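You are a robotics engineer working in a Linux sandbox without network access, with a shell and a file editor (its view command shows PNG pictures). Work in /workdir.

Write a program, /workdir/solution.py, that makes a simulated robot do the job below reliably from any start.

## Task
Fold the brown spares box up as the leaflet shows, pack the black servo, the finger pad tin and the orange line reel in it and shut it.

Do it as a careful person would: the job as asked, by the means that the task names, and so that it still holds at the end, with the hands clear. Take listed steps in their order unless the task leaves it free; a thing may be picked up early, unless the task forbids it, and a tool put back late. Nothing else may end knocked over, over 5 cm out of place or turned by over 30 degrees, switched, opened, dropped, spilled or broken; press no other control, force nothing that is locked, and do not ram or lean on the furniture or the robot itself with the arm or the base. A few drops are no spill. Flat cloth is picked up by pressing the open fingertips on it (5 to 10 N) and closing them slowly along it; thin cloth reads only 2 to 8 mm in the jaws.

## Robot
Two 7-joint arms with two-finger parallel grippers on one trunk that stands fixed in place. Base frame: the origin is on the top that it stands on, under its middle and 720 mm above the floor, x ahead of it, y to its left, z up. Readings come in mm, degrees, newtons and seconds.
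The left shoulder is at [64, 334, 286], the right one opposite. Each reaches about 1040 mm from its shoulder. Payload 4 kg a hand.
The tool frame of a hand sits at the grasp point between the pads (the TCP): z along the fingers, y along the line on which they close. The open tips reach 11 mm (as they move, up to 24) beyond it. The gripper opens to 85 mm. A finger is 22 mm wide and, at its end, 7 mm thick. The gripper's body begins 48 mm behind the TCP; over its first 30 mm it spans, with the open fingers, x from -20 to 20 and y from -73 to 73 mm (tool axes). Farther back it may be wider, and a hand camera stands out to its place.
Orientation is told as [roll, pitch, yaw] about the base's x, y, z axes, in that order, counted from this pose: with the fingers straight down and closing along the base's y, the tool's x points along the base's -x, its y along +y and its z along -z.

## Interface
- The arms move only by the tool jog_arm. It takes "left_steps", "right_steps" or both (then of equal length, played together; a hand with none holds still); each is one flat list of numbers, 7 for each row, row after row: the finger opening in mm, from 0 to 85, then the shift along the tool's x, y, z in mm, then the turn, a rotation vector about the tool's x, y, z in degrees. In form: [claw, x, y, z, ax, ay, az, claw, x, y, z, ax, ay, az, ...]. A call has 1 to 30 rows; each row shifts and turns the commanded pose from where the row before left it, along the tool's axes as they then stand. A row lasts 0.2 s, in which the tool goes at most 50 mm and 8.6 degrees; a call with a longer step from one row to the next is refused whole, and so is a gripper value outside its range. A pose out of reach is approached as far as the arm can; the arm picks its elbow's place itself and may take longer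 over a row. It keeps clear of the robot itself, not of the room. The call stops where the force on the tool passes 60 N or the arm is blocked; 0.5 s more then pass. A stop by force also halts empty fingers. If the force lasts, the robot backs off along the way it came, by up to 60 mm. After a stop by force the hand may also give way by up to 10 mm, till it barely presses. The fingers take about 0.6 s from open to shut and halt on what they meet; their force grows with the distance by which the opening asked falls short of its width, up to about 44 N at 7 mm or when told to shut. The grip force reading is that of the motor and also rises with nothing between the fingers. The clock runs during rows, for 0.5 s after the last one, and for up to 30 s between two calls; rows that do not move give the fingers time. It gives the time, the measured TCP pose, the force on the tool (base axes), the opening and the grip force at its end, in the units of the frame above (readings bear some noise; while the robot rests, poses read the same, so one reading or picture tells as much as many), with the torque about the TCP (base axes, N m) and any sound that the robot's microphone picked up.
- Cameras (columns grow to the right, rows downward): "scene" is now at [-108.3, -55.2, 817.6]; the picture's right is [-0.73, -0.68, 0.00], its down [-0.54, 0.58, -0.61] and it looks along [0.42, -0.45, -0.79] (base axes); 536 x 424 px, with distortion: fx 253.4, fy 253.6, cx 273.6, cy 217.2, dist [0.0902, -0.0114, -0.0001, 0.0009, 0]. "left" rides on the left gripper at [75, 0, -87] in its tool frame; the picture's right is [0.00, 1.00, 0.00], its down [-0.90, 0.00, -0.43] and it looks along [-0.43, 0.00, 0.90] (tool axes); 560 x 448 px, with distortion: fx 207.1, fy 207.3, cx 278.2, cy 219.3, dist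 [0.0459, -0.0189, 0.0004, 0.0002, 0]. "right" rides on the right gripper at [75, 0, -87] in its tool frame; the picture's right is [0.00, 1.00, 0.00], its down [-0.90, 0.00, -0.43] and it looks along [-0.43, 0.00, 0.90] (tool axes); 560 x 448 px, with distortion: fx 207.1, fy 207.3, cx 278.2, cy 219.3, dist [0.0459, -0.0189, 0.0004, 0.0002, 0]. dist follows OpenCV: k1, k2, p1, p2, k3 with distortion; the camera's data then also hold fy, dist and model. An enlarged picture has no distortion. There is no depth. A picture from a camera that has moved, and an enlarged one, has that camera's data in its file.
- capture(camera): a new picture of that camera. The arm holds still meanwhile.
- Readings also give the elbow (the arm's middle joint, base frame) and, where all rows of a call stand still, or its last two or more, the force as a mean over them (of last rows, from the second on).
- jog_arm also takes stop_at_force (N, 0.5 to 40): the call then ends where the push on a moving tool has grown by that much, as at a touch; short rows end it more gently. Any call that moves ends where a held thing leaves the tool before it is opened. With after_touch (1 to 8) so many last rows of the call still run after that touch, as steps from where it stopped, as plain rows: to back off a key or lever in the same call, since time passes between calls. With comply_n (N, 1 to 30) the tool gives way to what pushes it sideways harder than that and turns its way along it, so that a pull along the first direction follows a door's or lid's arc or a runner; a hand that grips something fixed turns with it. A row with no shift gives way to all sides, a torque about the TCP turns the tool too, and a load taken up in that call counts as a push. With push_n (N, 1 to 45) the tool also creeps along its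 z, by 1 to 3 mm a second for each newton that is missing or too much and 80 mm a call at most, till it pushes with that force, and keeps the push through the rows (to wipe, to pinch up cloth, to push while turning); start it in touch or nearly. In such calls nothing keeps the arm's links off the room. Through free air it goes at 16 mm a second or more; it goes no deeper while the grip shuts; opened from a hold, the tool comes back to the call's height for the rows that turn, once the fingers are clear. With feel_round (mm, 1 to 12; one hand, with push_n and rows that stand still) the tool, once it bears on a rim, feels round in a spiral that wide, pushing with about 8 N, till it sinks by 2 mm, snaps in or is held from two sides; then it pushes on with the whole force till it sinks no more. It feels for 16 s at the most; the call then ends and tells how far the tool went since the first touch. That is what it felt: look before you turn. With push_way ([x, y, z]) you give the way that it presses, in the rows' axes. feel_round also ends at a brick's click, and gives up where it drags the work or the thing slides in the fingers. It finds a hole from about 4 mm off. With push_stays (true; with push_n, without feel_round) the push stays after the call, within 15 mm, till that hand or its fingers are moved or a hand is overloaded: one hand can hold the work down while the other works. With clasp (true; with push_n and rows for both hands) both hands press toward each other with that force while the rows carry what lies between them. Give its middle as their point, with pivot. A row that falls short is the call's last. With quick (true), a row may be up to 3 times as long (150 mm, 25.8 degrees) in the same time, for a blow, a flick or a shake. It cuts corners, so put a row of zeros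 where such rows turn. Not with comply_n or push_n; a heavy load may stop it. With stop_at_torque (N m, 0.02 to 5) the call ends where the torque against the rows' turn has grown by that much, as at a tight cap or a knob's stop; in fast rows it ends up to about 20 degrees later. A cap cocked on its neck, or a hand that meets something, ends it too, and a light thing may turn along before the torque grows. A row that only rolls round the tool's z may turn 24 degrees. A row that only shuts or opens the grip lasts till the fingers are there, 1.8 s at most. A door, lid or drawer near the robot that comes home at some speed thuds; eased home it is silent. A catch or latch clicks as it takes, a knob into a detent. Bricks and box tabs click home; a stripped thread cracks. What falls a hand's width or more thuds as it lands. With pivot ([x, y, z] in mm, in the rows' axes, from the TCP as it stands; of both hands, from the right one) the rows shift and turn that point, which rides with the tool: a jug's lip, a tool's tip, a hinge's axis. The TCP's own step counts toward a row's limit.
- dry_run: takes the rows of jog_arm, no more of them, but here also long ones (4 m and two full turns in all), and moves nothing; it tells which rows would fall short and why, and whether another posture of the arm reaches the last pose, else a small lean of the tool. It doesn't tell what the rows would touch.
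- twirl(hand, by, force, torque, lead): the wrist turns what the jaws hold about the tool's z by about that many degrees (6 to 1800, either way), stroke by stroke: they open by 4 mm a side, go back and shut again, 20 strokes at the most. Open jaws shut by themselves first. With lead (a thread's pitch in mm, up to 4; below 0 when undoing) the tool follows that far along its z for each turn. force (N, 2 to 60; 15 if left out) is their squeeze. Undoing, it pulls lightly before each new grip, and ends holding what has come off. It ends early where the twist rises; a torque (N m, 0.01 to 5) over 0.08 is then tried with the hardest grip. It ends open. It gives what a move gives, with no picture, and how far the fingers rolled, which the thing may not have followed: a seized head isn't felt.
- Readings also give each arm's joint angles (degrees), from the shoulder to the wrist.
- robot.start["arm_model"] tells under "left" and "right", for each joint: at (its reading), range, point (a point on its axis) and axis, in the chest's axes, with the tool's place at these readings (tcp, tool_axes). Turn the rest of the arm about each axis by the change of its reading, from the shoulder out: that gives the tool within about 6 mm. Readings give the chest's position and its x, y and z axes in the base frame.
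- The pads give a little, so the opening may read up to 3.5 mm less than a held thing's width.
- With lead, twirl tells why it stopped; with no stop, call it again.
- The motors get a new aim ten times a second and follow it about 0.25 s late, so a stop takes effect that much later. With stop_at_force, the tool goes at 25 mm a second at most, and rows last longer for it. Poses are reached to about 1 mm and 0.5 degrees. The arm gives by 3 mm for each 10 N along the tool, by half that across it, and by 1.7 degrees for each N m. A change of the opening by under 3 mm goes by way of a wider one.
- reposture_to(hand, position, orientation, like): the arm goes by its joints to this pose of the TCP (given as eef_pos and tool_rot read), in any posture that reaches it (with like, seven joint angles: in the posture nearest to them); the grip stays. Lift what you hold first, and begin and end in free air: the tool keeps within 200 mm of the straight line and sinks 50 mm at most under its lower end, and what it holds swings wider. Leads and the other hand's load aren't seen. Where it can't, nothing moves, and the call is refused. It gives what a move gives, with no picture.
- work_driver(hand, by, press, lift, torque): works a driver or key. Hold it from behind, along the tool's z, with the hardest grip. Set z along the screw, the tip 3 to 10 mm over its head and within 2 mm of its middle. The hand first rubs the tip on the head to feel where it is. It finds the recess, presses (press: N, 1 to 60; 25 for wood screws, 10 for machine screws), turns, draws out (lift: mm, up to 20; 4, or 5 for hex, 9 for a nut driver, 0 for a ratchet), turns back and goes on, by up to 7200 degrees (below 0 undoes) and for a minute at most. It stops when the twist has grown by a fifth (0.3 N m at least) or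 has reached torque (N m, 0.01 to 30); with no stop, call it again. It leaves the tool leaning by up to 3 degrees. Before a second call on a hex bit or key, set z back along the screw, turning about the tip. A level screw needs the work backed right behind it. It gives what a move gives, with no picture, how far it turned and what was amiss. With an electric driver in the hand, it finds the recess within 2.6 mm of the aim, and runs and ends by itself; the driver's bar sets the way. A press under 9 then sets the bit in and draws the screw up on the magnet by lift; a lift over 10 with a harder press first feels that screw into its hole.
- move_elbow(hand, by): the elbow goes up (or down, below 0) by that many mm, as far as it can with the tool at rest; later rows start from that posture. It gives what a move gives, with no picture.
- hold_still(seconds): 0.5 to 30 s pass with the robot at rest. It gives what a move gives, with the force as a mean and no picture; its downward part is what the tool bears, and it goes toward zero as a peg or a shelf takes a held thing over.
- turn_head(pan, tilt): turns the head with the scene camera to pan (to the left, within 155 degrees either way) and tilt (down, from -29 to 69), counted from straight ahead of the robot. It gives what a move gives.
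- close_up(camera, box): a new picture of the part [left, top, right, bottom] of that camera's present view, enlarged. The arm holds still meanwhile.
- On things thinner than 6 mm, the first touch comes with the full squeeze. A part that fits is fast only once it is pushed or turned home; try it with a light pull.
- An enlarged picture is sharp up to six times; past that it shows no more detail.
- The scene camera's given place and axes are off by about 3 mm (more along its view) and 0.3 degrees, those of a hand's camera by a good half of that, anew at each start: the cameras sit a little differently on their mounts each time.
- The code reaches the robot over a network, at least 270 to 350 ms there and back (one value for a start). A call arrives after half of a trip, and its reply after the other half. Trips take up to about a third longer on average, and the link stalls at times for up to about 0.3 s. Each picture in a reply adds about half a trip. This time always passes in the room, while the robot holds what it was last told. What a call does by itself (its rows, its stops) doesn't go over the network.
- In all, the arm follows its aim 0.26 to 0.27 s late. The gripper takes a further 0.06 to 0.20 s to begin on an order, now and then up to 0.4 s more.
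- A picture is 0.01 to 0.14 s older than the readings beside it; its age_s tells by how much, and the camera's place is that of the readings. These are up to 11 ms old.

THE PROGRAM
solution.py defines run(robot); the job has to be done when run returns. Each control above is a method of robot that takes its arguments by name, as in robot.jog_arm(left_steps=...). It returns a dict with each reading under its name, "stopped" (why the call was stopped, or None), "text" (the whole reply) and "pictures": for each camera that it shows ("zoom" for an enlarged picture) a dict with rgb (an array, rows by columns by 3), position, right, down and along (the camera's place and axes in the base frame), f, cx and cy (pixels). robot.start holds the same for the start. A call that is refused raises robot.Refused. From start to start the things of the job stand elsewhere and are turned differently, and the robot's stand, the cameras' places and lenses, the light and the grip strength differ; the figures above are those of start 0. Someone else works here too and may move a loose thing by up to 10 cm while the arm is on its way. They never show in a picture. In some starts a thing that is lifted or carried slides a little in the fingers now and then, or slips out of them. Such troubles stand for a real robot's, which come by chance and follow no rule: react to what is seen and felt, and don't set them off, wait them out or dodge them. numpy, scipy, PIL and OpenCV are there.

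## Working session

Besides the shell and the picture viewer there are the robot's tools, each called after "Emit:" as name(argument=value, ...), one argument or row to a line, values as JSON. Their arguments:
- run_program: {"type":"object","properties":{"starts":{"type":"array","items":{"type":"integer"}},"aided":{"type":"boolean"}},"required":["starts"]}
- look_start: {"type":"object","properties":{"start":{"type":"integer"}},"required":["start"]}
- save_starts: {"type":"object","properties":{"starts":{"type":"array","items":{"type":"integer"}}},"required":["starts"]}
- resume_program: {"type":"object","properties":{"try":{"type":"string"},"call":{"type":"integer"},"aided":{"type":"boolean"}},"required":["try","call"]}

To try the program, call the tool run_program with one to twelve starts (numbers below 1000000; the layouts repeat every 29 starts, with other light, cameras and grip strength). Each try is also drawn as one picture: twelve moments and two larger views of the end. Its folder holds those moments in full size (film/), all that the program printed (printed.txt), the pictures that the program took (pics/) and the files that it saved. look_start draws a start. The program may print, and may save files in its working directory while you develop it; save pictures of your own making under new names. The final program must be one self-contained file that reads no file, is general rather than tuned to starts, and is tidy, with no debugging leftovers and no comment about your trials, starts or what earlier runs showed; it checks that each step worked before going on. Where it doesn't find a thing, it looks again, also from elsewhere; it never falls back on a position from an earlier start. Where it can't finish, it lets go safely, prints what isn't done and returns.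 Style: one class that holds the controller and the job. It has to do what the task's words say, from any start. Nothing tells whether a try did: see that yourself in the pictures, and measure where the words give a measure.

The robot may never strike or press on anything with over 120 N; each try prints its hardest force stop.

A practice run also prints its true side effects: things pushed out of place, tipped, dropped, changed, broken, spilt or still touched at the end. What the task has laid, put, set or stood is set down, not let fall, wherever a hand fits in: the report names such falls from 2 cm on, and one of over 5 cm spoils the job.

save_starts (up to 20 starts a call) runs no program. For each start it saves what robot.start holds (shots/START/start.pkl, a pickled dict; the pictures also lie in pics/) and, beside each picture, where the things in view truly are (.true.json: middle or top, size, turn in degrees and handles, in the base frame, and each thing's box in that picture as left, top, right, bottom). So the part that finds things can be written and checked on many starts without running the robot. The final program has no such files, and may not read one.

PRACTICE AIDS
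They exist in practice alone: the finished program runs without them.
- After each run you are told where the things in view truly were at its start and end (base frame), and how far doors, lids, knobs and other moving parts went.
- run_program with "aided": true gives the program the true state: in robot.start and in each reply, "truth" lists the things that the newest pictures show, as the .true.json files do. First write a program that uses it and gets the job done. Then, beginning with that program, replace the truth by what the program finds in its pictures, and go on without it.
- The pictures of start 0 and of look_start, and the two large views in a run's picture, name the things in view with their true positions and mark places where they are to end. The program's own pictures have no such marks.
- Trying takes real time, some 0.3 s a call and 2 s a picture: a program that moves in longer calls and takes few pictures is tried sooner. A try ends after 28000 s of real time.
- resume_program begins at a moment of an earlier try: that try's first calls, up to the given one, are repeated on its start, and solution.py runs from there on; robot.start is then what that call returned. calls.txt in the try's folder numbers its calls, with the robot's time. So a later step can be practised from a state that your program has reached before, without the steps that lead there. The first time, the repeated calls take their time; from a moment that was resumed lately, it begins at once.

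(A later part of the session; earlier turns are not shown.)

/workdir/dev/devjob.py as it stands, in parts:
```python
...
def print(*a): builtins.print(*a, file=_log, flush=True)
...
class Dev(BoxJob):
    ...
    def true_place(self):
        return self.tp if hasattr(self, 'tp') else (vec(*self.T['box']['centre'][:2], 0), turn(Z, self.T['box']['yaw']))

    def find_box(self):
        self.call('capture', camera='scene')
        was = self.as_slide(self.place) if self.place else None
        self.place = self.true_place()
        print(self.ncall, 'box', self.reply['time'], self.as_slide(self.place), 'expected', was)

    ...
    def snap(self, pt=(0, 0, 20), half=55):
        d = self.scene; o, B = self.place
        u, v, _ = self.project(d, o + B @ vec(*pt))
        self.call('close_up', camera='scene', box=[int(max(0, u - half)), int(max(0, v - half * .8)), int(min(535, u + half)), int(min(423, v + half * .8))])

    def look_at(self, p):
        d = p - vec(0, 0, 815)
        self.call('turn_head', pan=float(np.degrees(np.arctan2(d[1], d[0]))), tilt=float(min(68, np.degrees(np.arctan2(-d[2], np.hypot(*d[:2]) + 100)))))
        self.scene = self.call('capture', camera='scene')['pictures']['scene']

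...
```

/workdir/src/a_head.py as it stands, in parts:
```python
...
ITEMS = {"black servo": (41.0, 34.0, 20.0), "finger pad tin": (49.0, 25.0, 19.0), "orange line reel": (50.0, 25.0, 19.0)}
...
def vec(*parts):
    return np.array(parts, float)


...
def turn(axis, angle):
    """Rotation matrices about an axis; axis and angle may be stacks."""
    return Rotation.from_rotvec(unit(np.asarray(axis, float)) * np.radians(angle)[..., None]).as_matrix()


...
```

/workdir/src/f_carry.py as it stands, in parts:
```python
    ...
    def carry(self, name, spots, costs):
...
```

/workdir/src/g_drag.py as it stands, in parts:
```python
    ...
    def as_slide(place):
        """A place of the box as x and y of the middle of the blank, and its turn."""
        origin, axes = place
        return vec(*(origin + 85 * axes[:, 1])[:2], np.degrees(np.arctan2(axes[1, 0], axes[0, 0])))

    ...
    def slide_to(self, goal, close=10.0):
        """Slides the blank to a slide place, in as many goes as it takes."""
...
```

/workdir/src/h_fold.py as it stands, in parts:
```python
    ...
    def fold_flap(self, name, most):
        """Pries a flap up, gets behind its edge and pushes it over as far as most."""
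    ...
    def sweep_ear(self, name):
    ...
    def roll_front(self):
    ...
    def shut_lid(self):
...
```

```bash
cd /workdir; cat src/d_see.py src/e_move.py src/f_carry.py src/g_drag.py
```

```text
    # ------------------------------------------------------------------ seeing

    @staticmethod
    def project(picture, points):
        """Pixel columns and rows of base frame points, and whether they are in the picture."""
        local = (points - picture["position"]) @ np.array([picture["right"], picture["down"], picture["along"]]).T
        depth = np.maximum(local[..., 2], 1.0)
        x, y = local[..., 0] / depth, local[..., 1] / depth
        r2 = x * x + y * y
        k1, k2, p1, p2, k3 = picture.get("dist", (0,) * 5)
        gain = 1 + r2 * (k1 + r2 * (k2 + r2 * k3))
        u = (x * gain + 2 * p1 * x * y + p2 * (r2 + 2 * x * x)) * picture["f"] + picture["cx"]
        v = (y * gain + p1 * (r2 + 2 * y * y) + 2 * p2 * x * y) * picture.get("fy", picture["f"]) + picture["cy"]
        rows, columns = picture["rgb"].shape[:2]
        return u, v, (local[..., 2] > 1) & (r2 < 3) & (u > 1) & (v > 1) & (u < columns - 2) & (v < rows - 2)

    @staticmethod
    def colours(picture):
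        """Masks of the kinds of colour, judged against the green of the table."""
        if "masks" not in picture:
            rgb = cv2.GaussianBlur(picture["rgb"].astype(np.float32), (0, 0), .7) + 4
            a, b = np.log(rgb[..., 1] / rgb[..., 0]), np.log(rgb[..., 1] / rgb[..., 2])
            green = (a > .18) & (a < .55) & (b > .1) & (rgb[..., 1] > 45)
            a0, b0, g0 = [np.median(c[green]) for c in (a, b, rgb[..., 1])] if green.sum() > 2000 else (.33, .25, 100)
            a, b, light = a - a0, b - b0, rgb.max(-1) / g0
            table = (np.abs(a) < .15) & (np.abs(b) < .15) & (light > .3)
            picture["masks"] = dict(
                table=table, a=a, b=b, light=light,
                card=(a < -.42) & (a > -.7) & (b > .03) & (b < .36) & (light > .3),
                white=(np.abs(a + .34) < .1) & (b < -.07) & (b > -.35) & (light > .9),
                orange=(a < -.8) & (b > .3), purple=(a < -.5) & (b < -.5))
        return picture["masks"]

    def sample(self, picture, image, points):
        """Values of an image of this picture at base frame points; zero outside it."""
        u, v, inside = self.project(picture, points)
        rows, columns = image.shape
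        return image[np.clip(v + .5, 0, rows - 1).astype(int), np.clip(u + .5, 0, columns - 1).astype(int)] * inside

    def find_table(self, pictures):
        """The table top as four edges (outward normal, offset), the one at the robot last."""
        axis = np.arange(-1200, 1400, 8.0)
        grid = np.stack(np.broadcast_arrays(axis[:, None], axis, 0.0), -1)
        top = np.zeros(grid.shape[:2], bool)
        for picture in pictures:
            top |= self.sample(picture, self.colours(picture)["table"], grid)
        top = cv2.morphologyEx(top.astype(np.uint8), cv2.MORPH_OPEN, np.ones((5, 5), np.uint8))
        count, labels, stats, _ = cv2.connectedComponentsWithStats(top)
        points = grid[np.isin(labels, [i for i in range(1, count) if stats[i, 4] > 400])][:, :2]
        if len(points) < 2000:
            raise Stuck("the table top was not seen")
        angles = np.radians(np.arange(0, 90, .5))[:, None] + np.arange(4) * np.pi / 2
        normals = np.stack([np.cos(angles), np.sin(angles)], -1)
        offsets = np.percentile(normals @ points[::3].T, 99.7, axis=-1) + 4
        best = np.argmin((offsets[:, 0] + offsets[:, 2]) * (offsets[:, 1] + offsets[:, 3]))
        edges = np.c_[normals[best], offsets[best]]
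        self.table = edges[np.argsort(-edges[:, 2])]


    # ------------------------------------------------------------------ moving

    def call(self, name, **arguments):
        self.reply = getattr(self.robot, name)(**arguments)
        return self.reply

    def pose(self, hand):
        turned = Rotation.from_euler("xyz", self.reply[hand + "_tool_rot"], degrees=True).as_matrix()
        return vec(*self.reply[hand + "_eef_pos"]), turned @ DOWN

    def force(self, hand):
        return vec(*self.reply[hand + "_wrist_force"])

    def settle(self, *hands):
        """After a move that was cut short, takes the measured poses as the aims."""
        for hand in hands:
            self.aim[hand] = Aim(*self.pose(hand), self.aim[hand].width)

    def chain(self, hand, angles):
        """The TCP, the tool's axes, the joints' places and the Jacobian at these joint angles."""
        model = self.arm_model[hand]
        R, shift, points, axes = np.eye(3), self.chest, [], []
        for angle, at, point, axis in zip(angles, model["at"], np.array(model["point"]), np.array(model["axis"])):
            points.append(R @ point + shift)
            axes.append(R @ unit(axis))
            R = R @ turn(axis, angle - at)
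            shift = points[-1] - R @ point
        p = R @ model["tcp"] + shift
        return p, R @ np.transpose(model["tool_axes"]), np.array(points), np.r_[np.cross(axes, p - points).T, np.transpose(axes)]

    def give(self, hand):
        """The matrix that tells how far a hand yields, where it now is, to a force on it."""
        _, R, _, J = self.chain(hand, self.reply[hand + "_joint angles"])
        return 1e-6 * J[:3] @ J[:3].T + .16 * np.eye(3) + .12 * np.outer(R[:, 2], R[:, 2])

    def shifted(self, hand, shift, step=45):
        aim = self.aim[hand]
        return aim._replace(p=aim.p + shift, step=step)

    def rows(self, hand, way):
        """The rows that lead a hand through these aims, each with the aim that it reaches."""
        p, R = self.aim[hand][:2]
        rows = []
        for aim in way:
            twist = Rotation.from_matrix(R.T @ aim.R).as_rotvec()
            n = int(np.ceil(max(1, np.linalg.norm(aim.p - p) / aim.step, np.degrees(np.linalg.norm(twist)) / 8.4)))
            shift, part = (aim.p - p) / n, Rotation.from_rotvec(twist / n).as_matrix()
            for _ in range(n):
                row = [aim.width, *(shift @ R), *np.degrees(twist / n)]
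                p, R = p + shift, R @ part
                rows.append((row, Aim(p, R, aim.width)))
        return rows

    def move(self, ways, **options):
        """Leads the hands through their lists of aims, together; tells whether they got through."""
        rows = {hand: self.rows(hand, way) for hand, way in ways.items()}
        count = max(map(len, rows.values()))
        for part in rows.values():
            last = part[-1][1]
            part += [([last.width] + [0] * 6, last)] * (count - len(part))
        for first in range(0, count, 30):
            parts = {hand: part[first:first + 30] for hand, part in rows.items()}
            self.call("jog_arm", **options,
                      **{hand + "_steps": [float(x) for row, _ in part for x in row] for hand, part in parts.items()})
            self.aim.update({hand: part[-1][1] for hand, part in parts.items()})
            if self.reply["stopped"] or any(self.lag(hand) > 8 + np.linalg.norm(self.force(hand)) for hand in rows):
                self.settle(*(HANDS if self.reply["stopped"] else rows))
                return False
        return True

    def must_move(self, ways):
        if not self.move(ways):
            raise Stuck(f"a move ended early ({self.reply['stopped'] or 'out of reach'})")

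    def lag(self, hand):
        return np.linalg.norm(self.pose(hand)[0] - self.aim[hand].p)

    def polar(self, hand, aim):
        """A pose as bearing, distance and height of the wrist from the shoulder, heading and lean."""
        span = aim.p - WRIST_TO_TCP * aim.R[:, 2] - self.shoulder[hand]
        bearing = np.degrees(np.arctan2(span[1], span[0]))
        local = turn(Z, -bearing) @ aim.R
        lean = -unit(local[:2, 2]) * np.degrees(np.arccos(np.clip(-local[2, 2], -1, 1)))
        rolled = self.tool_turn(0.0, lean).T @ local
        return vec(bearing, np.hypot(*span[:2]), span[2], -np.degrees(np.arctan2(rolled[1, 0], rolled[0, 0])), *lean)

    def from_polar(self, hand, q):
        flat = q.reshape(-1, 6)
        about = turn(Z, flat[:, 0])
        R = about @ self.tool_turn(flat[:, 3], flat[:, 4:])
        p = self.shoulder[hand] + about[..., 0] * flat[:, 1:2] + flat[:, 2:3] * Z + WRIST_TO_TCP * R[..., 2]
        return p.reshape(*q.shape[:-1], 3), R.reshape(*q.shape[:-1], 3, 3)

    def air_gap(self, hand, p, R, width, *others):
        """Least clearance of an arm in free air, from everything, with the other arm at these aims."""
        balls, ease = self.arm_shape(hand, p, R, width)
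        gap = np.minimum.reduce([ease + 10, self.room_gap(hand, balls), balls[..., :4, 2].min(-1) - 40])
        if self.angles:
            gap = np.minimum(gap, self.card_gap((balls[..., :14, :] - self.place[0]) @ self.place[1], self.angles))
        for other in others:
            gap = np.minimum(gap, self.ball_gap(balls, self.arm_shape(OTHER[hand], *other[:3])[0]) - 8)
        return gap

    def arms_apart(self, hand, aim, other):
        return self.ball_gap(self.arm_shape(hand, *aim[:3])[0], self.arm_shape(OTHER[hand], *other[:3])[0])

    def route(self, hand, start, goal, other):
        """Aims that lead a hand through free air to its goal, or None."""
        a, b = self.polar(hand, start), self.polar(hand, goal)
        width = max(start.width, goal.width)
        ends = [self.air_gap(hand, *aim[:2], width, other) for aim in (start, goal)]
        if ends[1] < -12 or self.arms_apart(hand, goal, other) < 2:
            return None
        t = np.linspace(0, 1, 25)
        rise = 5 * (np.abs(b - a) / (6, 45, 45, 8, 8, 8)).max()
        need = np.minimum.reduce([ends[0] - 3 + rise * t, ends[1] - 3 + rise * (1 - t), 0 * t + 22])
        bumps = np.stack([np.interp(t, (0, .25, .75, 1), weights) for weights in ((0, 1, 0, 0), (0, 0, 1, 0))], 1)
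        line, rng = a + t[:, None] * (b - a), np.random.default_rng(2)
        bend, best = np.zeros((1, 2, 6)), None
        for spread in (1, .6, .3, 0):
            q = line + bumps @ bend
            lack = np.maximum(need - self.air_gap(hand, *self.from_polar(hand, q), width, other), 0).max(1)
            cost = lack + (np.abs(np.diff(q, axis=1)) / (6, 45, 45, 8, 8, 8)).max(2).sum(1) / 3
            k = np.argmin(cost)
            best = (lack[k], q[k], bend[k])
            if lack[k] < 1:
                break
            noise = rng.normal(size=(120, 1, 6)) + .6 * rng.normal(size=(120, 2, 6))
            noise[0] = 0
            bend = bend[k] + spread * noise * (14, 60, 60, 25, 10, 10) * rng.uniform(.3, 1, (120, 1, 1))
        if best[0] > 14:
            return None
        q = best[1]
        effort = np.r_[0, np.cumsum(1e-6 + self.efforts(*self.from_polar(hand, q)))]
        marks = np.linspace(0, effort[-1], int(effort[-1]) + 2)[1:]
        p, R = self.from_polar(hand, np.stack([np.interp(marks, effort, column) for column in q.T], 1))
        return [Aim(*pose, goal.width, 49) for pose in zip(p, R)]

    @staticmethod
    def efforts(p, R):
        """How many rows the stretches between these poses take."""
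        angles = np.degrees(Rotation.from_matrix(np.swapaxes(R[:-1], 1, 2) @ R[1:]).magnitude())
        return np.maximum(np.linalg.norm(np.diff(p, axis=0), axis=1) / 44, angles / 7.8)

    def aside(self, hand, *others):
        """A pose out of the way for a hand, on its own side, with the other arm at these aims."""
        q = np.array(list(itertools.product(np.arange(-96, 97, 12), (320, 400, 480), (170, 260, 330),
                                            (-70, 0, 70), [0], [0])), float)
        p, R = self.from_polar(hand, q)
        gap = self.air_gap(hand, p, R, self.aim[hand].width, *others)
        far = (np.abs(q - self.polar(hand, self.aim[hand])) / (6, 45, 45, 8, 8, 8)).max(1)
        apart = np.min([np.linalg.norm((p - other.p)[:, :2], axis=1) for other in others], 0)
        across = np.maximum(250 - p[:, 1] * np.sign(self.shoulder[hand][1]), 0)
        k = np.argmin(far / 2 + across / 12 - np.minimum(gap, 40) - np.minimum(apart, 350) / 12)
        return Aim(p[k], R[k], self.aim[hand].width)

    def plans(self, goals):
        """Orders of single moves that may bring the hands to their goals, the shortest first."""
        for order in itertools.permutations(goals):
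            if len(order) == 2 or self.arms_apart(order[0], goals[order[0]], self.aim[OTHER[order[0]]]) > 70:
                yield [(hand, goals[hand]) for hand in order]
        for order in itertools.permutations(goals):
            hand, other = order[0], OTHER[order[0]]
            yield [(other, self.aside(other, self.aim[hand], goals[hand]))] + [(h, goals[h]) for h in order]
        for order in itertools.permutations(goals):
            hand, other = order[0], OTHER[order[0]]
            away = self.aside(other, goals[hand])
            yield [(hand, self.aside(hand, self.aim[other], away)), (other, away)] + [(h, goals[h]) for h in order]

    def bring(self, goals):
        """Brings one hand or both through free air to these aims; a hand that is in the way goes aside."""
        for plan in self.plans(goals):
            aims, legs = dict(self.aim), []
            for hand, goal in plan:
                way = self.route(hand, aims[hand], goal, aims[OTHER[hand]])
                if way is None:
                    break
                aims[hand] = goal
                legs.append({hand: way})
            else:
                for leg in legs:
                    self.must_move(leg)
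                    self.raise_elbows()
                return
        raise Stuck("no free way for the arms")

    def raise_elbows(self):
        """Puts an elbow that has drifted sideways back on top, where the clearances count on it."""
        for hand in HANDS:
            off = self.arm_shape(hand, *self.pose(hand))[0][len(HAND_BALLS) + 3] - self.reply[hand + "_elbow"]
            if np.linalg.norm(off) > 90:
                self.call("move_elbow", hand=hand, by=float(off[2] + 30))

    # ------------------------------------------------------------------ carrying the things

    def grip_poses(self, name, centres, headings, leans):
        """Tool poses that hold a thing which stands at these places, and their clearances by hand."""
        R = turn(Z, headings + 180.0) @ turn(Y, leans) @ DOWN
        tilt = np.radians(np.abs(leans))
        p = centres + (4 + 9 * np.cos(tilt) + 11 * np.sin(tilt))[:, None] * Z - 12 * R[..., 2]
        width = ITEMS[name][0] + 16
        balls = self.hand_balls(p, R, width)
        near = np.full(len(p), 99.0)
        if self.angles:
            near = self.card_gap((balls - self.place[0]) @ self.place[1], self.angles)
        for other, (centre, _) in self.items.items():
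            if other != name:
                away = np.linalg.norm((balls[:, :2] - centre)[..., :2], axis=-1).min(1)
                near = np.minimum(near, away - ITEMS[other][1] - 13)
        gaps = {}
        for hand in HANDS:
            shape, ease = self.arm_shape(hand, p[:, None] + np.outer((0, 75), Z), R[:, None], width)
            gaps[hand] = np.minimum(np.minimum(ease, self.room_gap(hand, shape)).min(1), 2 * near)
        return p, R, gaps

    def plan_carry(self, name, spots, costs):
        """The best hand and poses to take a thing and set it on one of these spots."""
        centre, yaw = self.items[name]
        headings = yaw + np.arange(0, 360, 180 if "servo" in name else 20)
        spot, heading = np.array(list(itertools.product(range(len(spots)), np.arange(0, 360, 30)))).T
        best = (-9.0, None)
        for lean in (0, 15, -15, 30, -30):
            if best[0] > 20 - (lean / 10) ** 2:
                break
            p, R, take = self.grip_poses(name, centre, headings, lean + 0.0 * headings)
            q, Q, leave = self.grip_poses(name, spots[spot], heading, lean + 0.0 * heading)
            for hand in HANDS:
                i = np.argmax(np.minimum(take[hand], 60))
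                scores = np.minimum(np.minimum(leave[hand], take[hand][i]), 30) - (lean / 10) ** 2
                j = np.argmax(scores - costs[spot])
                if scores[j] - costs[spot[j]] > best[0]:
                    turned = yaw + heading[j] - headings[i]
                    best = (scores[j] - costs[spot[j]], (hand, p[i], R[i], q[j], Q[j], (spots[spot[j]], turned)))
        if best[1] is None:
            raise Stuck(f"no way to carry the {name}")
        return best[1]

    def carry(self, name, spots, costs):
        hand, p, R, q, Q, end = self.plan_carry(name, spots, costs)
        width = ITEMS[name][0]
        self.bring({hand: Aim(p + 75 * Z, R, 80)})
        self.must_move({hand: [Aim(p, R, 80, 25), Aim(p, R, width - 8), Aim(p, R, width - 8), Aim(p + 75 * Z, R, width - 8, 25)]})
        self.bring({hand: Aim(q + 75 * Z, Q, width - 8)})
        self.must_move({hand: [Aim(q + 8 * Z, Q, width - 8, 25), Aim(q, Q, width - 8, 4), Aim(q, Q, width + 14), Aim(q, Q, width + 14), Aim(q + 75 * Z, Q, width + 14, 25)]})
        self.items[name] = end

    # ------------------------------------------------------------------ sliding the blank

    @staticmethod
    def as_slide(place):
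        """A place of the box as x and y of the middle of the blank, and its turn."""
        origin, axes = place
        return vec(*(origin + 85 * axes[:, 1])[:2], np.degrees(np.arctan2(axes[1, 0], axes[0, 0])))

    @staticmethod
    def from_slide(q):
        axes = turn(Z, q[..., 2].ravel()).reshape(*q.shape[:-1], 3, 3)
        return q * (1, 1, 0) - 85 * axes[..., 1], axes

    def rim(self, angles, spacing=30):
        """Points along the edges of all panels, in the box frame."""
        points = []
        for name, (R, t) in self.panel_frames(angles).items():
            outline = np.array([(x, y, CARD / 2) for x, y in PANELS[name][3]])
            for a, b in zip(outline, np.roll(outline, 1, 0)):
                points += list(np.linspace(a, b, int(np.linalg.norm(b - a) / spacing) + 1, endpoint=False) @ R.T + t)
        return np.array(points)

    def blank_gap(self, q, rim):
        """Least distance of the blank, at these slide places, from the leaflet, the table's edges and the trunk."""
        origin, axes = self.from_slide(q)
        points = origin[..., None, :] + rim @ np.swapaxes(axes, -1, -2)
        trunk = self.trunk_gap(points)
        trunk = np.where(rim[:, 2] > 5, trunk, np.maximum(trunk, 12 + trunk / 12))
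        return np.minimum.reduce([self.leaflet_gap(points), self.table_gaps(points).min(-1), trunk]).min(-1)

    def slide_path(self, start, goal):
        """Slide places that lead the blank to its goal, clear of the room, and how much clearance they lack."""
        rim, t, rng = self.rim(self.angles, 45), np.linspace(0, 1, 25), np.random.default_rng(3)
        ends = self.blank_gap(np.array([start, goal]), rim)
        rise = np.linalg.norm((goal - start) * (1, 1, 3)) / 8
        need = np.minimum.reduce([ends[0] - 2 + rise * t, ends[1] - 2 + rise * (1 - t), 0 * t + 25])
        bumps = np.stack([np.interp(t, (0, .25, .75, 1), weights) for weights in ((0, 1, 0, 0), (0, 0, 1, 0))], 1)
        line, bend = start + t[:, None] * (goal - start), np.zeros((1, 2, 3))
        for spread in (1, .5, .25, 0):
            q = line + bumps @ bend
            lack = np.maximum(need - self.blank_gap(q, rim), 0).max(1)
            k = np.argmin(lack + np.linalg.norm(np.diff(q, axis=1) * (1, 1, 3), axis=2).sum(1) / 25)
            if lack[k] < 1:
                break
            noise = rng.normal(size=(60, 1, 3)) + .6 * rng.normal(size=(60, 2, 3))
            noise[0] = 0
            bend = bend[k] + spread * noise * (45, 45, 10)
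        return q[k], lack[k]

    def handles(self):
        """Tool poses, in the box frame, that pinch a wall which stands up."""
        poses = []
        for name in ("right side", "left side"):
            if self.angles.get(name, 0) > 70:
                point, out = vec(*PANELS[name][1], 26), vec(*PANELS[name][2], 0)
                along = np.cross(Z, out)
                for station, flip, lean in itertools.product((-45, 0, 45), (90, -90), np.linspace(-42, 42, 7)):
                    R = self.tool_turn(np.degrees(np.arctan2(out[1], out[0])) + flip, lean * along[:2])
                    poses.append((point + (station - .5 * lean) * along - TIP[2] * R[:, 2], R, (lean / 20) ** 2))
        p, R, cost = map(np.array, zip(*poses))
        free = self.card_gap(self.hand_balls(p, R, 36), self.angles, ("right side", "left side")) > 0
        return p[free], R[free], cost[free]

    def slide_poses(self, hand, path):
        """Ways for a hand to take the blank along a path: by a wall, or by a fingertip while all is flat."""
        origin, axes = self.from_slide(path)
        if self.angles:
            p, R, cost = self.handles()
            return origin + np.einsum("kij,nj->nki", axes, p), axes @ R[:, None], cost
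        spots = [(x, y, CARD) for x in (-50, 0, 50) for y in (-60, 0, 60, 190, 270)]
        ways = list(itertools.product(spots, (-90, 0, 90), (-40, -20, 0, 20, 40), (-25, 0, 25)))
        spot, style = np.array([way[0] for way in ways]), np.array([way[1:] for way in ways], float)
        at = origin + np.einsum("kij,nj->nki", axes, spot)
        span = at - self.shoulder[hand]
        bearing = np.degrees(np.arctan2(span[..., 1], span[..., 0]))
        R = turn(Z, bearing.ravel()).reshape(*bearing.shape, 3, 3) @ self.tool_turn(style[:, 0], style[:, 1:])[:, None]
        return at + self.tip_offset(R), R, (np.hypot(*style[:, 1:].T) / 12) ** 2 + np.abs(spot[:, 1] - 40) / 30

    def plan_slide(self, path):
        """The hand and its poses that take the blank farthest along a path in one go."""
        best = (0, None, None, None)
        for hand in HANDS:
            p, R, cost = self.slide_poses(hand, path)
            margin, alive = np.full(len(p), 30.0), np.arange(len(p))
            for k in range(len(path)):
                balls, ease = self.arm_shape(hand, p[alive, k][:, None] + np.outer((0, 60), Z), R[alive, k][:, None], 30)
                margin[alive] = np.minimum(margin[alive], np.minimum(ease, self.room_gap(hand, balls)).min(1))
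                alive = alive[margin[alive] > 5]
                if not len(alive):
                    break
                i = alive[np.argmax((margin - cost)[alive])]
                worth = 40 * k + margin[i] - cost[i] - np.linalg.norm(p[i, 0] - self.aim[hand].p) / 60
                if k and (best[1] is None or worth > best[0]):
                    best = (worth, hand, p[i, :k + 1], R[i, :k + 1])
        return best[1:]

    def slide(self, hand, p, R):
        """Takes hold of the blank and slides it through these poses."""
        width = 36.0 if self.angles else 0.0
        above, way = Aim(p[0] + 60 * Z, R[0], width), [Aim(*pose) for pose in zip(p, R)]
        goals = {hand: above}
        if min(self.arms_apart(hand, aim, self.aim[OTHER[hand]]) for aim in way) < 50 or self.aim[OTHER[hand]].p[2] < 150:
            goals[OTHER[hand]] = self.aside(OTHER[hand], above, *way)
        self.bring(goals)
        if self.angles:
            self.must_move({hand: [Aim(p[0], R[0], width, 20), Aim(p[0], R[0], 16), Aim(p[0], R[0], 8)]})
            self.must_move({hand: [way[0]]})
            self.note("pinched", hand)
            self.must_move({hand: [aim._replace(step=20) for aim in way[1:]]})
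            self.note("slid", hand)
            self.must_move({hand: [way[-1]._replace(width=width)]})
        else:
            self.must_move({hand: self.press(hand, way[0], 10)})
            down = self.aim[hand].p - p[0]
            self.must_move({hand: [aim._replace(p=aim.p + down, step=14) for aim in way[1:]]})
        self.must_move({hand: [self.shifted(hand, 12 * Z, 6), self.shifted(hand, 70 * Z, 30)]})

    def slide_to(self, goal, close=10.0):
        """Slides the blank to a slide place, in as many goes as it takes."""
        for _ in range(9):
            now = self.as_slide(self.place)
            goal = goal + (0, 0, wrap(goal[2] - now[2]) + now[2] - goal[2])
            if np.linalg.norm((goal - now) * (1, 1, 4)) < close:
                return
            path = self.slide_path(now, goal)[0]
            length = np.r_[0, np.cumsum(np.linalg.norm(np.diff(path, axis=0) * (1, 1, 3), axis=1))]
            marks = np.linspace(0, length[-1], int(length[-1] / 24) + 2)
            path = np.stack([np.interp(marks, length, column) for column in path.T], 1)
            hand, p, R = self.plan_slide(path)
            if hand is None:
                raise Stuck("the blank cannot be slid to where both hands reach it")
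            self.slide(hand, p, R)
            self.place = self.from_slide(path[len(p) - 1])
            self.find_box()
```

```bash
cd /workdir; cat src/h_fold.py dev/devjob.py dev/mk.sh dev/fake.py; for e in e8 e9 e10 e11 e12; do echo "## $e"; cat dev/$e.py; done
```

```text
    # ------------------------------------------------------------------ folding

    def take_up(self, step, first):
        """Chooses how to do a step here and brings both hands over it."""
        score, hand, i, j = self.rate_step(step, self.place)
        if hand is None or score < -15:
            raise Stuck("the hands cannot both reach the card")
        origin, axes = self.place
        push, hold = step["push"], step["hold"]
        R, held = axes @ push["R"][i], Aim(origin + axes @ hold["p"][j, 0], axes @ hold["R"][j, 0])
        self.bring({hand: Aim(origin + axes @ push["p"][i, first], R[first]), OTHER[hand]: held._replace(p=held.p + 65 * Z)})
        self.chosen = i, j
        return hand, R, origin + axes @ push["spot"][i] if "spot" in push else i, held

    def loaded(self, hand, aim, force, step=5):
        """The aim at which a hand that stands at this aim's pose bears that force."""
        return aim._replace(p=aim.p - self.give(hand) @ force, step=step)

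    def press(self, hand, held, force):
        """The aims that bring a hand down on the card with that force."""
        return [held._replace(p=held.p + 6 * Z, step=30), self.loaded(hand, held, force * Z, 6)]

    def lift_off(self, first, second):
        """Lifts one hand clear, then the other."""
        ways = {hand: [self.aim[hand]._replace(p=self.pose(hand)[0] * (1, 1, 0) + z * Z, step=step)
                       for z, step in ((self.pose(hand)[0][2] + 10, 14), (max(100, self.pose(hand)[0][2] + 55), 25))]
                for hand in (first, second)}
        ways[second] = [self.aim[second]] * len(self.rows(first, ways[first])) + ways[second]
        self.must_move(ways)

    def pry(self, hand, held, crease, R, out, depth, angle, squeeze):
        """Sets the fingertips against a flap's edge and lifts it by friction; gives the crease as it was felt."""
        holder = OTHER[hand]

        def at(r, z, force, step=45):
            return self.loaded(hand, Aim(crease + r * out + z * Z, R), force, step)

        self.must_move({holder: self.press(holder, held, 38),
                        hand: [at(depth + 11, 8, 0 * Z, 25), at(depth + 9, 0, 4 * Z, 4)]})
        self.note("down", hand, holder)
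        crease[2] = self.pose(hand)[0][2] if self.force(hand)[2] > 1.5 else crease[2]
        brace = self.loaded(holder, held, 38 * Z - .6 * squeeze * out, 3)
        self.must_move({hand: [at(depth, 0, 3 * Z + out, 4), at(depth, 0, 2 * Z + squeeze * out, 3)],
                        holder: [self.aim[holder]] * 3 + [brace]})
        self.note("push", hand, holder)
        crease += (dot(self.pose(hand)[0] - crease, out) - depth) * out
        way = []
        for a in np.radians(np.arange(0, angle + 1, 3)):
            radial, across = np.cos(a) * out + np.sin(a) * Z, np.sin(a) * out - np.cos(a) * Z
            way.append(at(depth * np.cos(a), depth * np.sin(a), squeeze * radial + min(24 * a, 5) * across))
        self.must_move({hand: way})
        self.note("pried", hand, holder)
        return dot(self.force(hand), out) > .35 * squeeze

    def fold_flap(self, name, most):
        """Pries a flap up, gets behind its edge and pushes it over as far as most."""
        step = self.flap_step(name, self.angles)
        hand, R, spot, held = self.take_up(step, 1)
        holder, R, depth, out = OTHER[hand], R[0], step["depth"], self.place[1] @ vec(*PANELS[name][2], 0)
        crease = spot + self.tip_offset(R, out)

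        def at(r, z, force=0 * Z, speed=45):
            return self.loaded(hand, Aim(crease + r * out + z * Z, R), force, speed)

        self.pry(hand, held, crease, R, out, depth, 36, 18)
        way = [at(depth + 6, .55 * depth, speed=8), at(depth + 6, 3, speed=12), at(depth - 2, 2, 12 * out, 4)]
        for a in np.radians(np.arange(20, 91, 7)):
            way.append(at(depth * np.cos(a), 2 + min(depth * (np.sin(a) - .26), depth - 17), max(12 - 5 * a, 6) * out))
        self.must_move({hand: way, holder: [self.loaded(holder, held, 38 * Z - 5 * out, 2)]})
        self.note("upright", hand, holder)
        way, radius = [], depth - 12
        for a in np.radians(np.linspace(100, most - 3, 6)):
            force = np.interp(a, np.radians((132, 150)), (6, 20)) if "side" in name else 6
            way.append(at(radius * np.cos(a) + 1.5 * np.sin(a), radius * np.sin(a) + 1.5 - 1.5 * np.cos(a),
                          force * (np.sin(a) * out - np.cos(a) * Z), 8))
        for _ in range(4):
            self.must_move({hand: way})
            corner = self.pose(hand)[0] - crease - 1.5 * Z
            reached = np.degrees(np.arctan2(corner[2], dot(corner, out))) % 360 + 2.3
            self.note(f"over {reached:.1f}", hand, holder)
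            if reached > most - 2 or self.force(hand)[2] > 38:
                break
            way = [self.shifted(hand, -min(1.1 * (most - reached), 6) * Z, 4)]
        if "wing" in name:
            self.must_move({hand: [self.aim[hand]] * 10})
        self.lift_off(hand, holder)
        self.angles[name] = .55 * most
        self.note("done", hand, holder)

    def sweep_ear(self, name):
        step = self.ear_step(name, self.angles)
        hand, _, i, held = self.take_up(step, 0)
        origin, axes = self.place
        way = [Aim(origin + axes @ p, axes @ R) for p, R in zip(step["push"]["path"][i], step["push"]["turns"][i])]
        self.must_move({OTHER[hand]: self.press(OTHER[hand], held, 22), hand: [way[0]._replace(step=15)] + way[1:7]})
        self.must_move({hand: way[7:] + way[-1:] * 14})
        self.note("swept", hand, OTHER[hand])
        self.must_move({hand: way[-2:7:-1]})
        self.lift_off(hand, OTHER[hand])
        self.angles[name] = 85
        self.note("done", hand, OTHER[hand])

    def roll_front(self):
        step = self.front_step(self.angles)
        hand, R, spot, held = self.take_up(step, 1)
        holder, out = OTHER[hand], -self.place[1][:, 1]
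        crease = spot + 149 * out + self.tip_offset(R[0], out)

        def at(y, z, force=0 * Z, speed=45):
            return self.loaded(hand, Aim(crease - (149 + y) * out + z * Z, R[0]), force, speed)

        self.pry(hand, held, crease, R[0], out, 50.2, 45, 14)
        self.must_move({hand: [at(-205, 32, speed=8), at(-205, 3, speed=12)], holder: [self.loaded(holder, held, 38 * Z - 4 * out, 2)]})
        self.note("seat", hand, holder)
        self.must_move({hand: [at(y, z, f * out, 6) for y, z, f in (
            (-197, 2, 9), (-188, 20, 8), (-168, 48, 5), (-140, 66, 4), (-110, 71, 3), (-82, 67, 2))]})
        self.note("rolled", hand, holder)
        self.must_move({hand: [at(y, z, f * out + g * Z, 5) for y, z, f, g in (
            (-70, 60, 2, 3), (-66, 52, 1, 8), (-72, 64, 1, 2), (-60, 57, 2, 4), (-48, 52, 1, 5), (-42, 46, 0, 5))]})
        self.note("over", hand, holder)
        base = crease - 149 * out - self.tip_offset(R[0], out) + self.tip_offset(R[-1], -out)
        self.must_move({hand: [at(-39, 36, 4 * Z, 5), at(-41, 22, 4 * Z - 2 * out, 5)]})

        def push(y, z, f, g, speed=4):
            self.must_move({hand: [self.loaded(hand, Aim(base - y * out + z * Z, R[-1]), g * Z - f * out, speed)],
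                            holder: [self.loaded(holder, held, 46 * Z + .6 * f * out, 3)]})
            self.note(f"home {y:.0f} {z} {f}", hand, holder)
            return dot(base - self.pose(hand)[0], out)

        y = push(-70, 10, 4, 2)
        for _ in range(3):
            push(y - 2, 9, 14, -2)
            push(max(y - 10, -89), 13, 24, -4, 3)
            y = push(max(y - 18, -89), 20, 26, -4, 2)
            y = push(y, 20, 9, 0)
            y = push(y - 1, 9, 9, 3)
            if "click" in self.reply.get("heard", ""):
                break
        self.must_move({hand: [Aim(base + 70 * out + 9 * Z, R[-1], 0, 8)], holder: [self.loaded(holder, held, 38 * Z, 3)]})
        self.note("let go", hand, holder)
        self.lift_off(hand, holder)
        self.angles.update({"front wall": 90, "wall top": 90, "inner wall": 90, "left side": 90, "right side": 90})
        self.note("done", hand, holder)

    def shut_lid(self):
        step = self.lid_step(self.angles)
        hand, _, i, held = self.take_up(step, 0)
        holder, (origin, axes), j = OTHER[hand], self.place, self.chosen[1]
        back = axes[:, 1]
        way = [Aim(origin + axes @ p, axes @ R, 0, 12) for p, R in zip(step["push"]["path"][i], step["push"]["turns"][i])]
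        guide = [Aim(origin + axes @ p, axes @ R, 0, 15) for p, R in zip(step["hold"]["p"][j], step["hold"]["R"][j])]
        self.must_move({holder: self.press(holder, held, 28), hand: [self.aim[hand]._replace(width=36)] * 2 + [way[0]._replace(width=36)]})
        self.must_move({hand: [way[0]]})
        self.note("pinched", hand, holder)
        for a, b in ((1, 3), (3, 6), (6, 10), (10, 13)):
            self.must_move({hand: way[a:b]})
            self.note(f"raise {b}", hand)
        self.must_move({hand: [way[12]] * 8})
        self.must_move({hand: [way[12]._replace(width=30)]})
        self.note("let go", hand)
        self.must_move({hand: [way[13]._replace(width=30, step=30)] + [aim._replace(step=40) for aim in way[14:17]]})
        self.note("behind", hand)
        for a, b in ((17, 19), (19, 21), (21, 22), (22, 24), (24, 26)):
            self.must_move({hand: way[a:b]})
            self.note(f"push {b}", hand)
        self.must_move({holder: [held._replace(p=held.p + 3 * Z, step=6), held._replace(p=held.p - 66 * held.R[:, 2], step=20), guide[8], guide[9]]})
        self.note("holder out", hand, holder)
        for aim in way[26:]:
            self.must_move({hand: [aim]})
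            self.note("over", hand)
        R = step["push"]["turns"][i, -1]

        def lid_at(tilt, force):
            return self.loaded(hand, Aim(origin + axes @ self.on_lid(R, np.array(tilt), np.array(90.0)), axes @ R), force * Z, 3)

        self.must_move({holder: [self.loaded(holder, guide[9]._replace(p=guide[9].p + 26 * back), -2 * back)], hand: [lid_at(70, 3)]})
        self.note("tuck", hand, holder)
        self.must_move({holder: [self.loaded(holder, guide[10], -3 * back)]})
        self.note("tuck", hand, holder)
        for tilt, away in ((74, 0), (78, 0), (82, 4), (85, 25), (90, 25)):
            self.must_move({hand: [lid_at(tilt, 6)], holder: [self.loaded(holder, guide[10]._replace(p=guide[10].p - away * back), -3 * back)]})
            self.note(f"lower {tilt}", hand, holder)
            if self.force(hand)[2] > 22: break
        self.lift_off(hand, holder)
        self.note("done", hand, holder)

    @staticmethod
    def reach(width):
        """How far the fingertips stand beyond the TCP at this opening."""
        return np.sqrt(57.5 ** 2 - (width / 2 - 5.5) ** 2) - 33


import builtins, time, pickle, traceback, os
np.set_printoptions(precision=1, suppress=True, linewidth=220)
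_log = open('log.txt', 'w')
def print(*a): builtins.print(*a, file=_log, flush=True)
SHORT = lambda n: ''.join(w[0] for w in n.split()).upper() if ' ' in n else n


class Dev(BoxJob):
    def __init__(self, robot):
        self.T = {}; self.ncall = 0
        if 'STATE' in globals():
            import base64
            self.__dict__.update(pickle.loads(base64.b64decode(STATE))); self.robot = robot; self.reply = robot.start
            self.aim = {h: Aim(*x) for h, x in self.aim.items()}; self.cache = {}
        else:
            BoxJob.__init__(self, robot)
        self.upd(robot.start)

    def upd(self, r):
        new = {t['name'].replace('brown spares box', '').strip() or 'box': t for t in r.get('truth', []) or []}
        self.T.update(new)
        if 'box' in new:
            b = new['box']; o = vec(*b['centre'][:2], 0); yaw = b['yaw']; t = new.get('lid flap')
            if t and abs(self.T['lid']['now']) < 3 and abs(self.T['back wall']['now']) < 3:
                d = vec(*t['pivot']) - o; yaw += wrap(np.degrees(np.arctan2(d[1], d[0])) - 90 - yaw)
            self.tp = o, turn(Z, yaw)

    def call(self, name, **a):
        before = self.reply
        with open('states.pkl', 'ab') as f:
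            pickle.dump((self.ncall, {k: ({h: tuple(x) for h, x in v.items()} if k == 'aim' else {a: b for a, b in v.items() if a != 'masks'} | {'rgb': np.zeros((424, 536, 0))} if k == 'scene' else v) for k, v in self.__dict__.items() if k not in ('robot', 'reply', 'cache')}), f)
        r = getattr(self.robot, name)(**a)
        if name in ('jog_arm', 'move_elbow'):
            keep = lambda d: {k: v for k, v in d.items() if k not in ('pictures', 'truth', 'arm_model')}
            with open('calls.pkl', 'ab') as f: pickle.dump((name, a, keep(before), keep(r)), f)
        if 'left_eef_pos' in r: self.reply = r
        self.upd(r); self.ncall += 1
        if r.get('stopped'): print('STOP', name, r['stopped'][:90])
        if name == 'move_elbow': print('elbow', a['hand'], round(a['by']), before[a['hand'] + '_joint angles'][2], r[a['hand'] + '_joint angles'][2])
        return r

    def true_place(self):
        return self.tp if hasattr(self, 'tp') else (vec(*self.T['box']['centre'][:2], 0), turn(Z, self.T['box']['yaw']))

    def find_box(self):
        self.call('capture', camera='scene')
        was = self.as_slide(self.place) if self.place else None
        self.place = self.true_place()
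        print(self.ncall, 'box', self.reply['time'], self.as_slide(self.place), 'expected', was)

    def truths(self):
        t = self.T['leaflet']; self.leaflet = (vec(*t['centre'][:2], 0), turn(Z, t['yaw']))
        self.place = self.true_place()
        for n in ITEMS:
            if n in self.T: self.items[n] = (vec(*self.T[n]['centre'][:2], self.T[n]['foot_top_z'][0]), self.T[n]['yaw'])

    def ang(self):
        now = {k: round(v['now']) for k, v in self.T.items() if 'now' in v}; was = getattr(self, 'was', {})
        ch = {k: v for k, v in now.items() if abs(v - was.get(k, 0)) > (1 if 'lid' not in k else 0)}; self.was = {**was, **ch}
        return ' '.join(f"{SHORT(k)}{v}" for k, v in ch.items())

    def note(self, tag, *hands):
        o, B = self.place; to, tB = self.true_place()
        s = f"{self.reply['time']:.0f} {tag}:"
        for h in hands[:getattr(self, 'nh', 2)]:
            p, R = self.pose(h); tip = p + self.reach(np.clip(self.reply[h + '_gripper_width'], 0, 85)) * R[:, 2]
            s += f" {h[0]} tip{(tip - o) @ B} e{np.round((p - self.aim[h].p) @ B).astype(int)} F{np.round(self.force(h) @ B).astype(int)}"
            if self.aim[h].width: s += f" w{self.reply[h + '_gripper_width']}/{self.reply[h + '_grip_force']}"
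        snd = [l for l in self.reply['text'].split('\n') if 'sound' in l.lower() or 'click' in l.lower() or 'thud' in l.lower()]
        print(self.ncall, s, '|', self.ang(), *(['| box', np.round((to - o) @ B)[:2], round(np.degrees(np.arcsin((B.T @ tB)[1, 0])), 1), self.T['box']['tilt'] or ''] if np.linalg.norm(to - o) > 2.5 or abs((B.T @ tB)[1, 0]) > .02 or self.T['box']['tilt'] else []), *snd)

    def snap(self, pt=(0, 0, 20), half=55):
        d = self.scene; o, B = self.place
        u, v, _ = self.project(d, o + B @ vec(*pt))
        self.call('close_up', camera='scene', box=[int(max(0, u - half)), int(max(0, v - half * .8)), int(min(535, u + half)), int(min(423, v + half * .8))])

    def look_at(self, p):
        d = p - vec(0, 0, 815)
        self.call('turn_head', pan=float(np.degrees(np.arctan2(d[1], d[0]))), tilt=float(min(68, np.degrees(np.arctan2(-d[2], np.hypot(*d[:2]) + 100)))))
        self.scene = self.call('capture', camera='scene')['pictures']['scene']

    def rate_step(self, step, place, enough=-99.0):
        r = BoxJob.rate_step(self, step, place, enough)
        if enough == -99 and r[1]:
            R = step['push']['R'][r[2], 0]; H = step['hold']['R'][r[3], 0]
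            print('  plan', round(r[0]), r[1], 'push x', R[:, 0], 'z', R[:, 2], step['push']['p'][r[2], 0], 'hold', step['hold']['spot'][r[3]], 'x', H[:, 0], 'z', H[:, 2])
        return r

    def route(self, hand, start, goal, other):
        w = BoxJob.route(self, hand, start, goal, other)
        if getattr(self, 'verbose', 0): print('   route', hand, self.polar(hand, start), '->', self.polar(hand, goal), goal.p, w and len(w), round(float(self.air_gap(hand, *goal[:3], other))))
        return w
#!/bin/bash
# mk.sh eN [run call] : build experiment (with the state saved after that call of that run)
cd /workdir; cat src/*.py dev/devjob.py dev/$1.py > solution.py
if [ -n "$2" ]; then python - $2 $3 >> solution.py <<'P'
import sys,glob,pickle,base64
f=open(glob.glob(f'/workdir/runs/{sys.argv[1]}*')[0]+'/states.pkl','rb')
while 1:
    n,s=pickle.load(f)
    if n==int(sys.argv[2]): break
print('STATE =',repr(base64.b64encode(pickle.dumps(s))))
P
fi
python -m py_compile solution.py
"""kinematic fake robot for dry tests: python dev/fake.py START"""
import sys,pickle,json,os,copy,numpy as np
sys.path.insert(0,'/workdir/dev')
from maps import truth
from scipy.spatial.transform import Rotation as Rot
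DOWN=np.diag([-1.,1,-1])
class Fake:
    class Refused(Exception): pass
    def __init__(s,n):
        s.start=pickle.load(open(f'/workdir/shots/{n}/start.pkl','rb')); s.start['truth']=list(truth(n).values()); s.r=dict(s.start); s.r.pop('truth'); s.job=None
    def jog_arm(s,**a):
        s.r=dict(s.r)
        for h in ('left','right'):
            if h+'_steps' in a:
                rows=np.array(a[h+'_steps']).reshape(-1,7); assert len(rows)<=30
                p=np.array(s.r[h+'_eef_pos'],float); R=Rot.from_euler('xyz',s.r[h+'_tool_rot'],degrees=True).as_matrix()@DOWN
                for r in rows:
                    assert np.linalg.norm(r[1:4])<=50 and np.linalg.norm(r[4:])<=8.6 and 0<=r[0]<=85,r
                    p=p+R@r[1:4]; R=R@Rot.from_rotvec(np.radians(r[4:])).as_matrix()
                s.r[h+'_eef_pos']=list(p); s.r[h+'_tool_rot']=list(Rot.from_matrix(R@DOWN).as_euler('xyz',degrees=True)); s.r[h+'_gripper_width']=r[0]
        s.r['time']+=.9+.2*len(rows); return s.r
    def __getattr__(s,n): return lambda **a:s.r
if __name__=='__main__':
    os.chdir('/tmp'); g={}; exec(open('/workdir/solution.py').read(),g)
    D=g['Dev']; D.find_box=lambda s:g['print']('box',s.reply['time'],s.as_slide(s.place)); D.raise_elbows=lambda s:None
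    F=Fake(int(sys.argv[1]))
    if 'STATE' in g:
        import base64; st=pickle.loads(base64.b64decode(g['STATE']))
        for h,(p,R,*_) in st['aim'].items():
            for d in (F.r,F.start): d[h+'_eef_pos']=list(p); d[h+'_tool_rot']=list(Rot.from_matrix(R@DOWN).as_euler('xyz',degrees=True))
        if len(sys.argv)>2: x,y,a=eval(sys.argv[2]); st['place']=(np.array([x,y,0.]),Rot.from_euler('z',a,degrees=True).as_matrix()); g['STATE']=base64.b64encode(pickle.dumps(st))
    import time; t=time.time(); g['run'](F); print(open('log.txt').read()[-6000:],time.time()-t)
## e8
def run(robot):
    j = Dev(robot); j.verbose=0
    try:
        j.find_table(list(robot.start['pictures'].values())); j.truths()
        j.raise_elbows()
        j.carry('orange line reel', vec((330, -330, 0), (360, -320, 0)), vec(0, 0))
        j.carry('finger pad tin', vec((180, -210, 0),(200,-230,0)), vec(0, 0))
        j.look_at(vec(350, 50, 0))
        j.slide_to(j.as_slide((vec(425, -90, 0), turn(Z, 42))))
        for n in ('right side', 'left side'):
            j.fold_flap(n, 161); j.snap(); j.find_box()
        for n in ('right front ear', 'left front ear', 'right back ear', 'left back ear'):
            j.sweep_ear(n)
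        j.snap()
    except Exception:
        print(traceback.format_exc())
## e9
def run(robot):
    j = Dev(robot); j.nh = 1
    try:
        j.angles.update({'left side': 90, 'right side': 90}); j.place = j.true_place()
        for n in ('right front ear', 'left front ear', 'right back ear', 'left back ear'): j.angles[n] = -41
        j.slide_to(j.as_slide((vec(365, -85, 0), turn(Z, 48))))
        for n in ('right front ear', 'left front ear', 'right back ear', 'left back ear'):
            j.sweep_ear(n)
            if np.linalg.norm(j.true_place()[0] - j.place[0]) > 9: j.snap(); return
        j.find_box()
        j.roll_front(); j.snap()
    except Exception:
        print(traceback.format_exc())
## e10
def run(robot):
    j = Dev(robot); j.nh = 1
    try:
        j.roll_front(); j.snap((0,-60,20),40)
    except Exception:
        print(traceback.format_exc())
## e11
def run(robot):
    j = Dev(robot); j.nh = 1
    try:
        if 'Fake' not in str(type(robot)): j.place = j.true_place()
        j.angles.update({'right front ear': 90, 'left front ear': 90})
        for n, s in zip(ITEMS, ((0, 38, 3), (-38, -32, 3), (38, -32, 3))):
            j.carry(n, np.array([j.place[0] + j.place[1] @ s]), vec(0))
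            print(j.ncall, n, j.reply['time'], (vec(*j.T[n]['centre']) - j.place[0]) @ j.place[1])
        j.items = {}
        j.slide_to(vec(380, -160, 45))
        for n, most in (('right lid wing', 172), ('left lid wing', 172), ('lid flap', 110)):
            j.fold_flap(n, most)
        j.look_at(j.place[0]); j.snap((0, 100, 20), 90)
    except Exception:
        print(traceback.format_exc())
## e12
def run(robot):
    j = Dev(robot); j.nh = 1
    try:
        if 'Fake' not in str(type(robot)): j.find_box()
        j.angles.pop('right lid wing'); j.angles['lid flap'] = 58
        j.fold_flap('right lid wing', 178)
        j.slide_to(vec(380, -80, 45))
        j.nh = 2
        j.shut_lid()
        j.call('hold_still', seconds=10); j.note('later')
        j.look_at(j.place[0]); j.snap((0, 0, 20), 60); j.note('end')
    except Exception:
        print(traceback.format_exc())
```

```bash
cd /workdir; cat > dev/e13.py <<'E'
def run(robot):
    j = Dev(robot); j.nh = 1
    real = 'Fake' not in str(type(robot))
    try:
        j.angles.update({'left side': 90, 'right side': 90})
        if real: j.place = j.true_place()
        for n in ('right front ear', 'left front ear', 'right back ear', 'left back ear'): j.angles[n] = -41
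        j.slide_to(j.as_slide((vec(365, -85, 0), turn(Z, 48))))
        for n in ('right front ear', 'left front ear', 'right back ear', 'left back ear'):
            j.sweep_ear(n)
        j.find_box()
        j.roll_front(); j.find_box()
        j.angles.update({'right front ear': 90, 'left front ear': 90})
        for n, s in zip(ITEMS, ((0, 45, 3), (-46, -12, 3), (46, -12, 3))):
            j.carry(n, np.array([j.place[0] + j.place[1] @ s]), vec(0))
            print(j.ncall, n, j.reply['time'], (vec(*j.T[n]['centre']) - j.place[0]) @ j.place[1])
        j.items = {}
        j.slide_to(vec(380, -160, 45))
        for n, most in (('right lid wing', 178), ('left lid wing', 178), ('lid flap', 110)):
            j.fold_flap(n, most); j.find_box()
        j.angles.update({'lid flap': 58})
        j.slide_to(vec(340, -40, 15))
        j.look_at(j.place[0]); j.snap((0, 100, 20), 90)
        if not real: j.shut_lid()
    except Exception:
        print(traceback.format_exc())
E
bash dev/mk.sh e13 026 98; python dev/fake.py 17 2>&1 | grep -v "^[0-9]* [0-9]* [a-z ]*[0-9 -.]*:" | tail -40; ls runs | tail -3
```

```text
 e[0 0 0] F[0 0 0] |  | box [207. 329.] -31.0 
box 155.3999999999999 [301.8 -28.1  48. ]
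162 black servo 168.1999999999999 [-249.5  144.1   10. ]
168 finger pad tin 182.9999999999999 [-11.3 351.8  10. ]
174 orange line reel 203.99999999999986 [-91.7  88.4  10. ]
box 219.0999999999998 [ 380. -160.   45.]
  plan 30 right push x [ 1. -0. -0.] z [-0.  0. -1.] [152.4 268.   25.4] hold [-52.5 268.    3. ] x [-0.7  0.7 -0.3] z [ 0.3 -0.1 -0.9]
box 247.99999999999977 [ 380. -160.   45.]
  plan 15 left push x [-1. -0. -0.] z [ 0.  -0.2 -1. ] [-152.4  237.    26.2] hold [ 52.5 214.    3. ] x [ 1.  -0.   0.1] z [ 0.1  0.4 -0.9]
box 272.2999999999998 [ 380. -160.   45.]
  plan 29 right push x [ 0.  1. -0.] z [ 0. -0. -1.] [  0.  394.4  25.4] hold [ 22.5 165.    3. ] x [ 0.9  0.  -0.3] z [-0.3  0.1 -0.9]
box 301.9999999999999 [ 380. -160.   45.]
box 314.69999999999993 [340. -40.  15.]
  plan 12 left push x [-0.  -1.   0.2] z [ 0.  -0.2 -1. ] [ 87.5 279.  100.2] hold [  0. -54.   3.] x [-0.  -0.9 -0.3] z [-0.2  0.3 -0.9]
 8.223413705825806
036_start17
037_start17
038_start17
```

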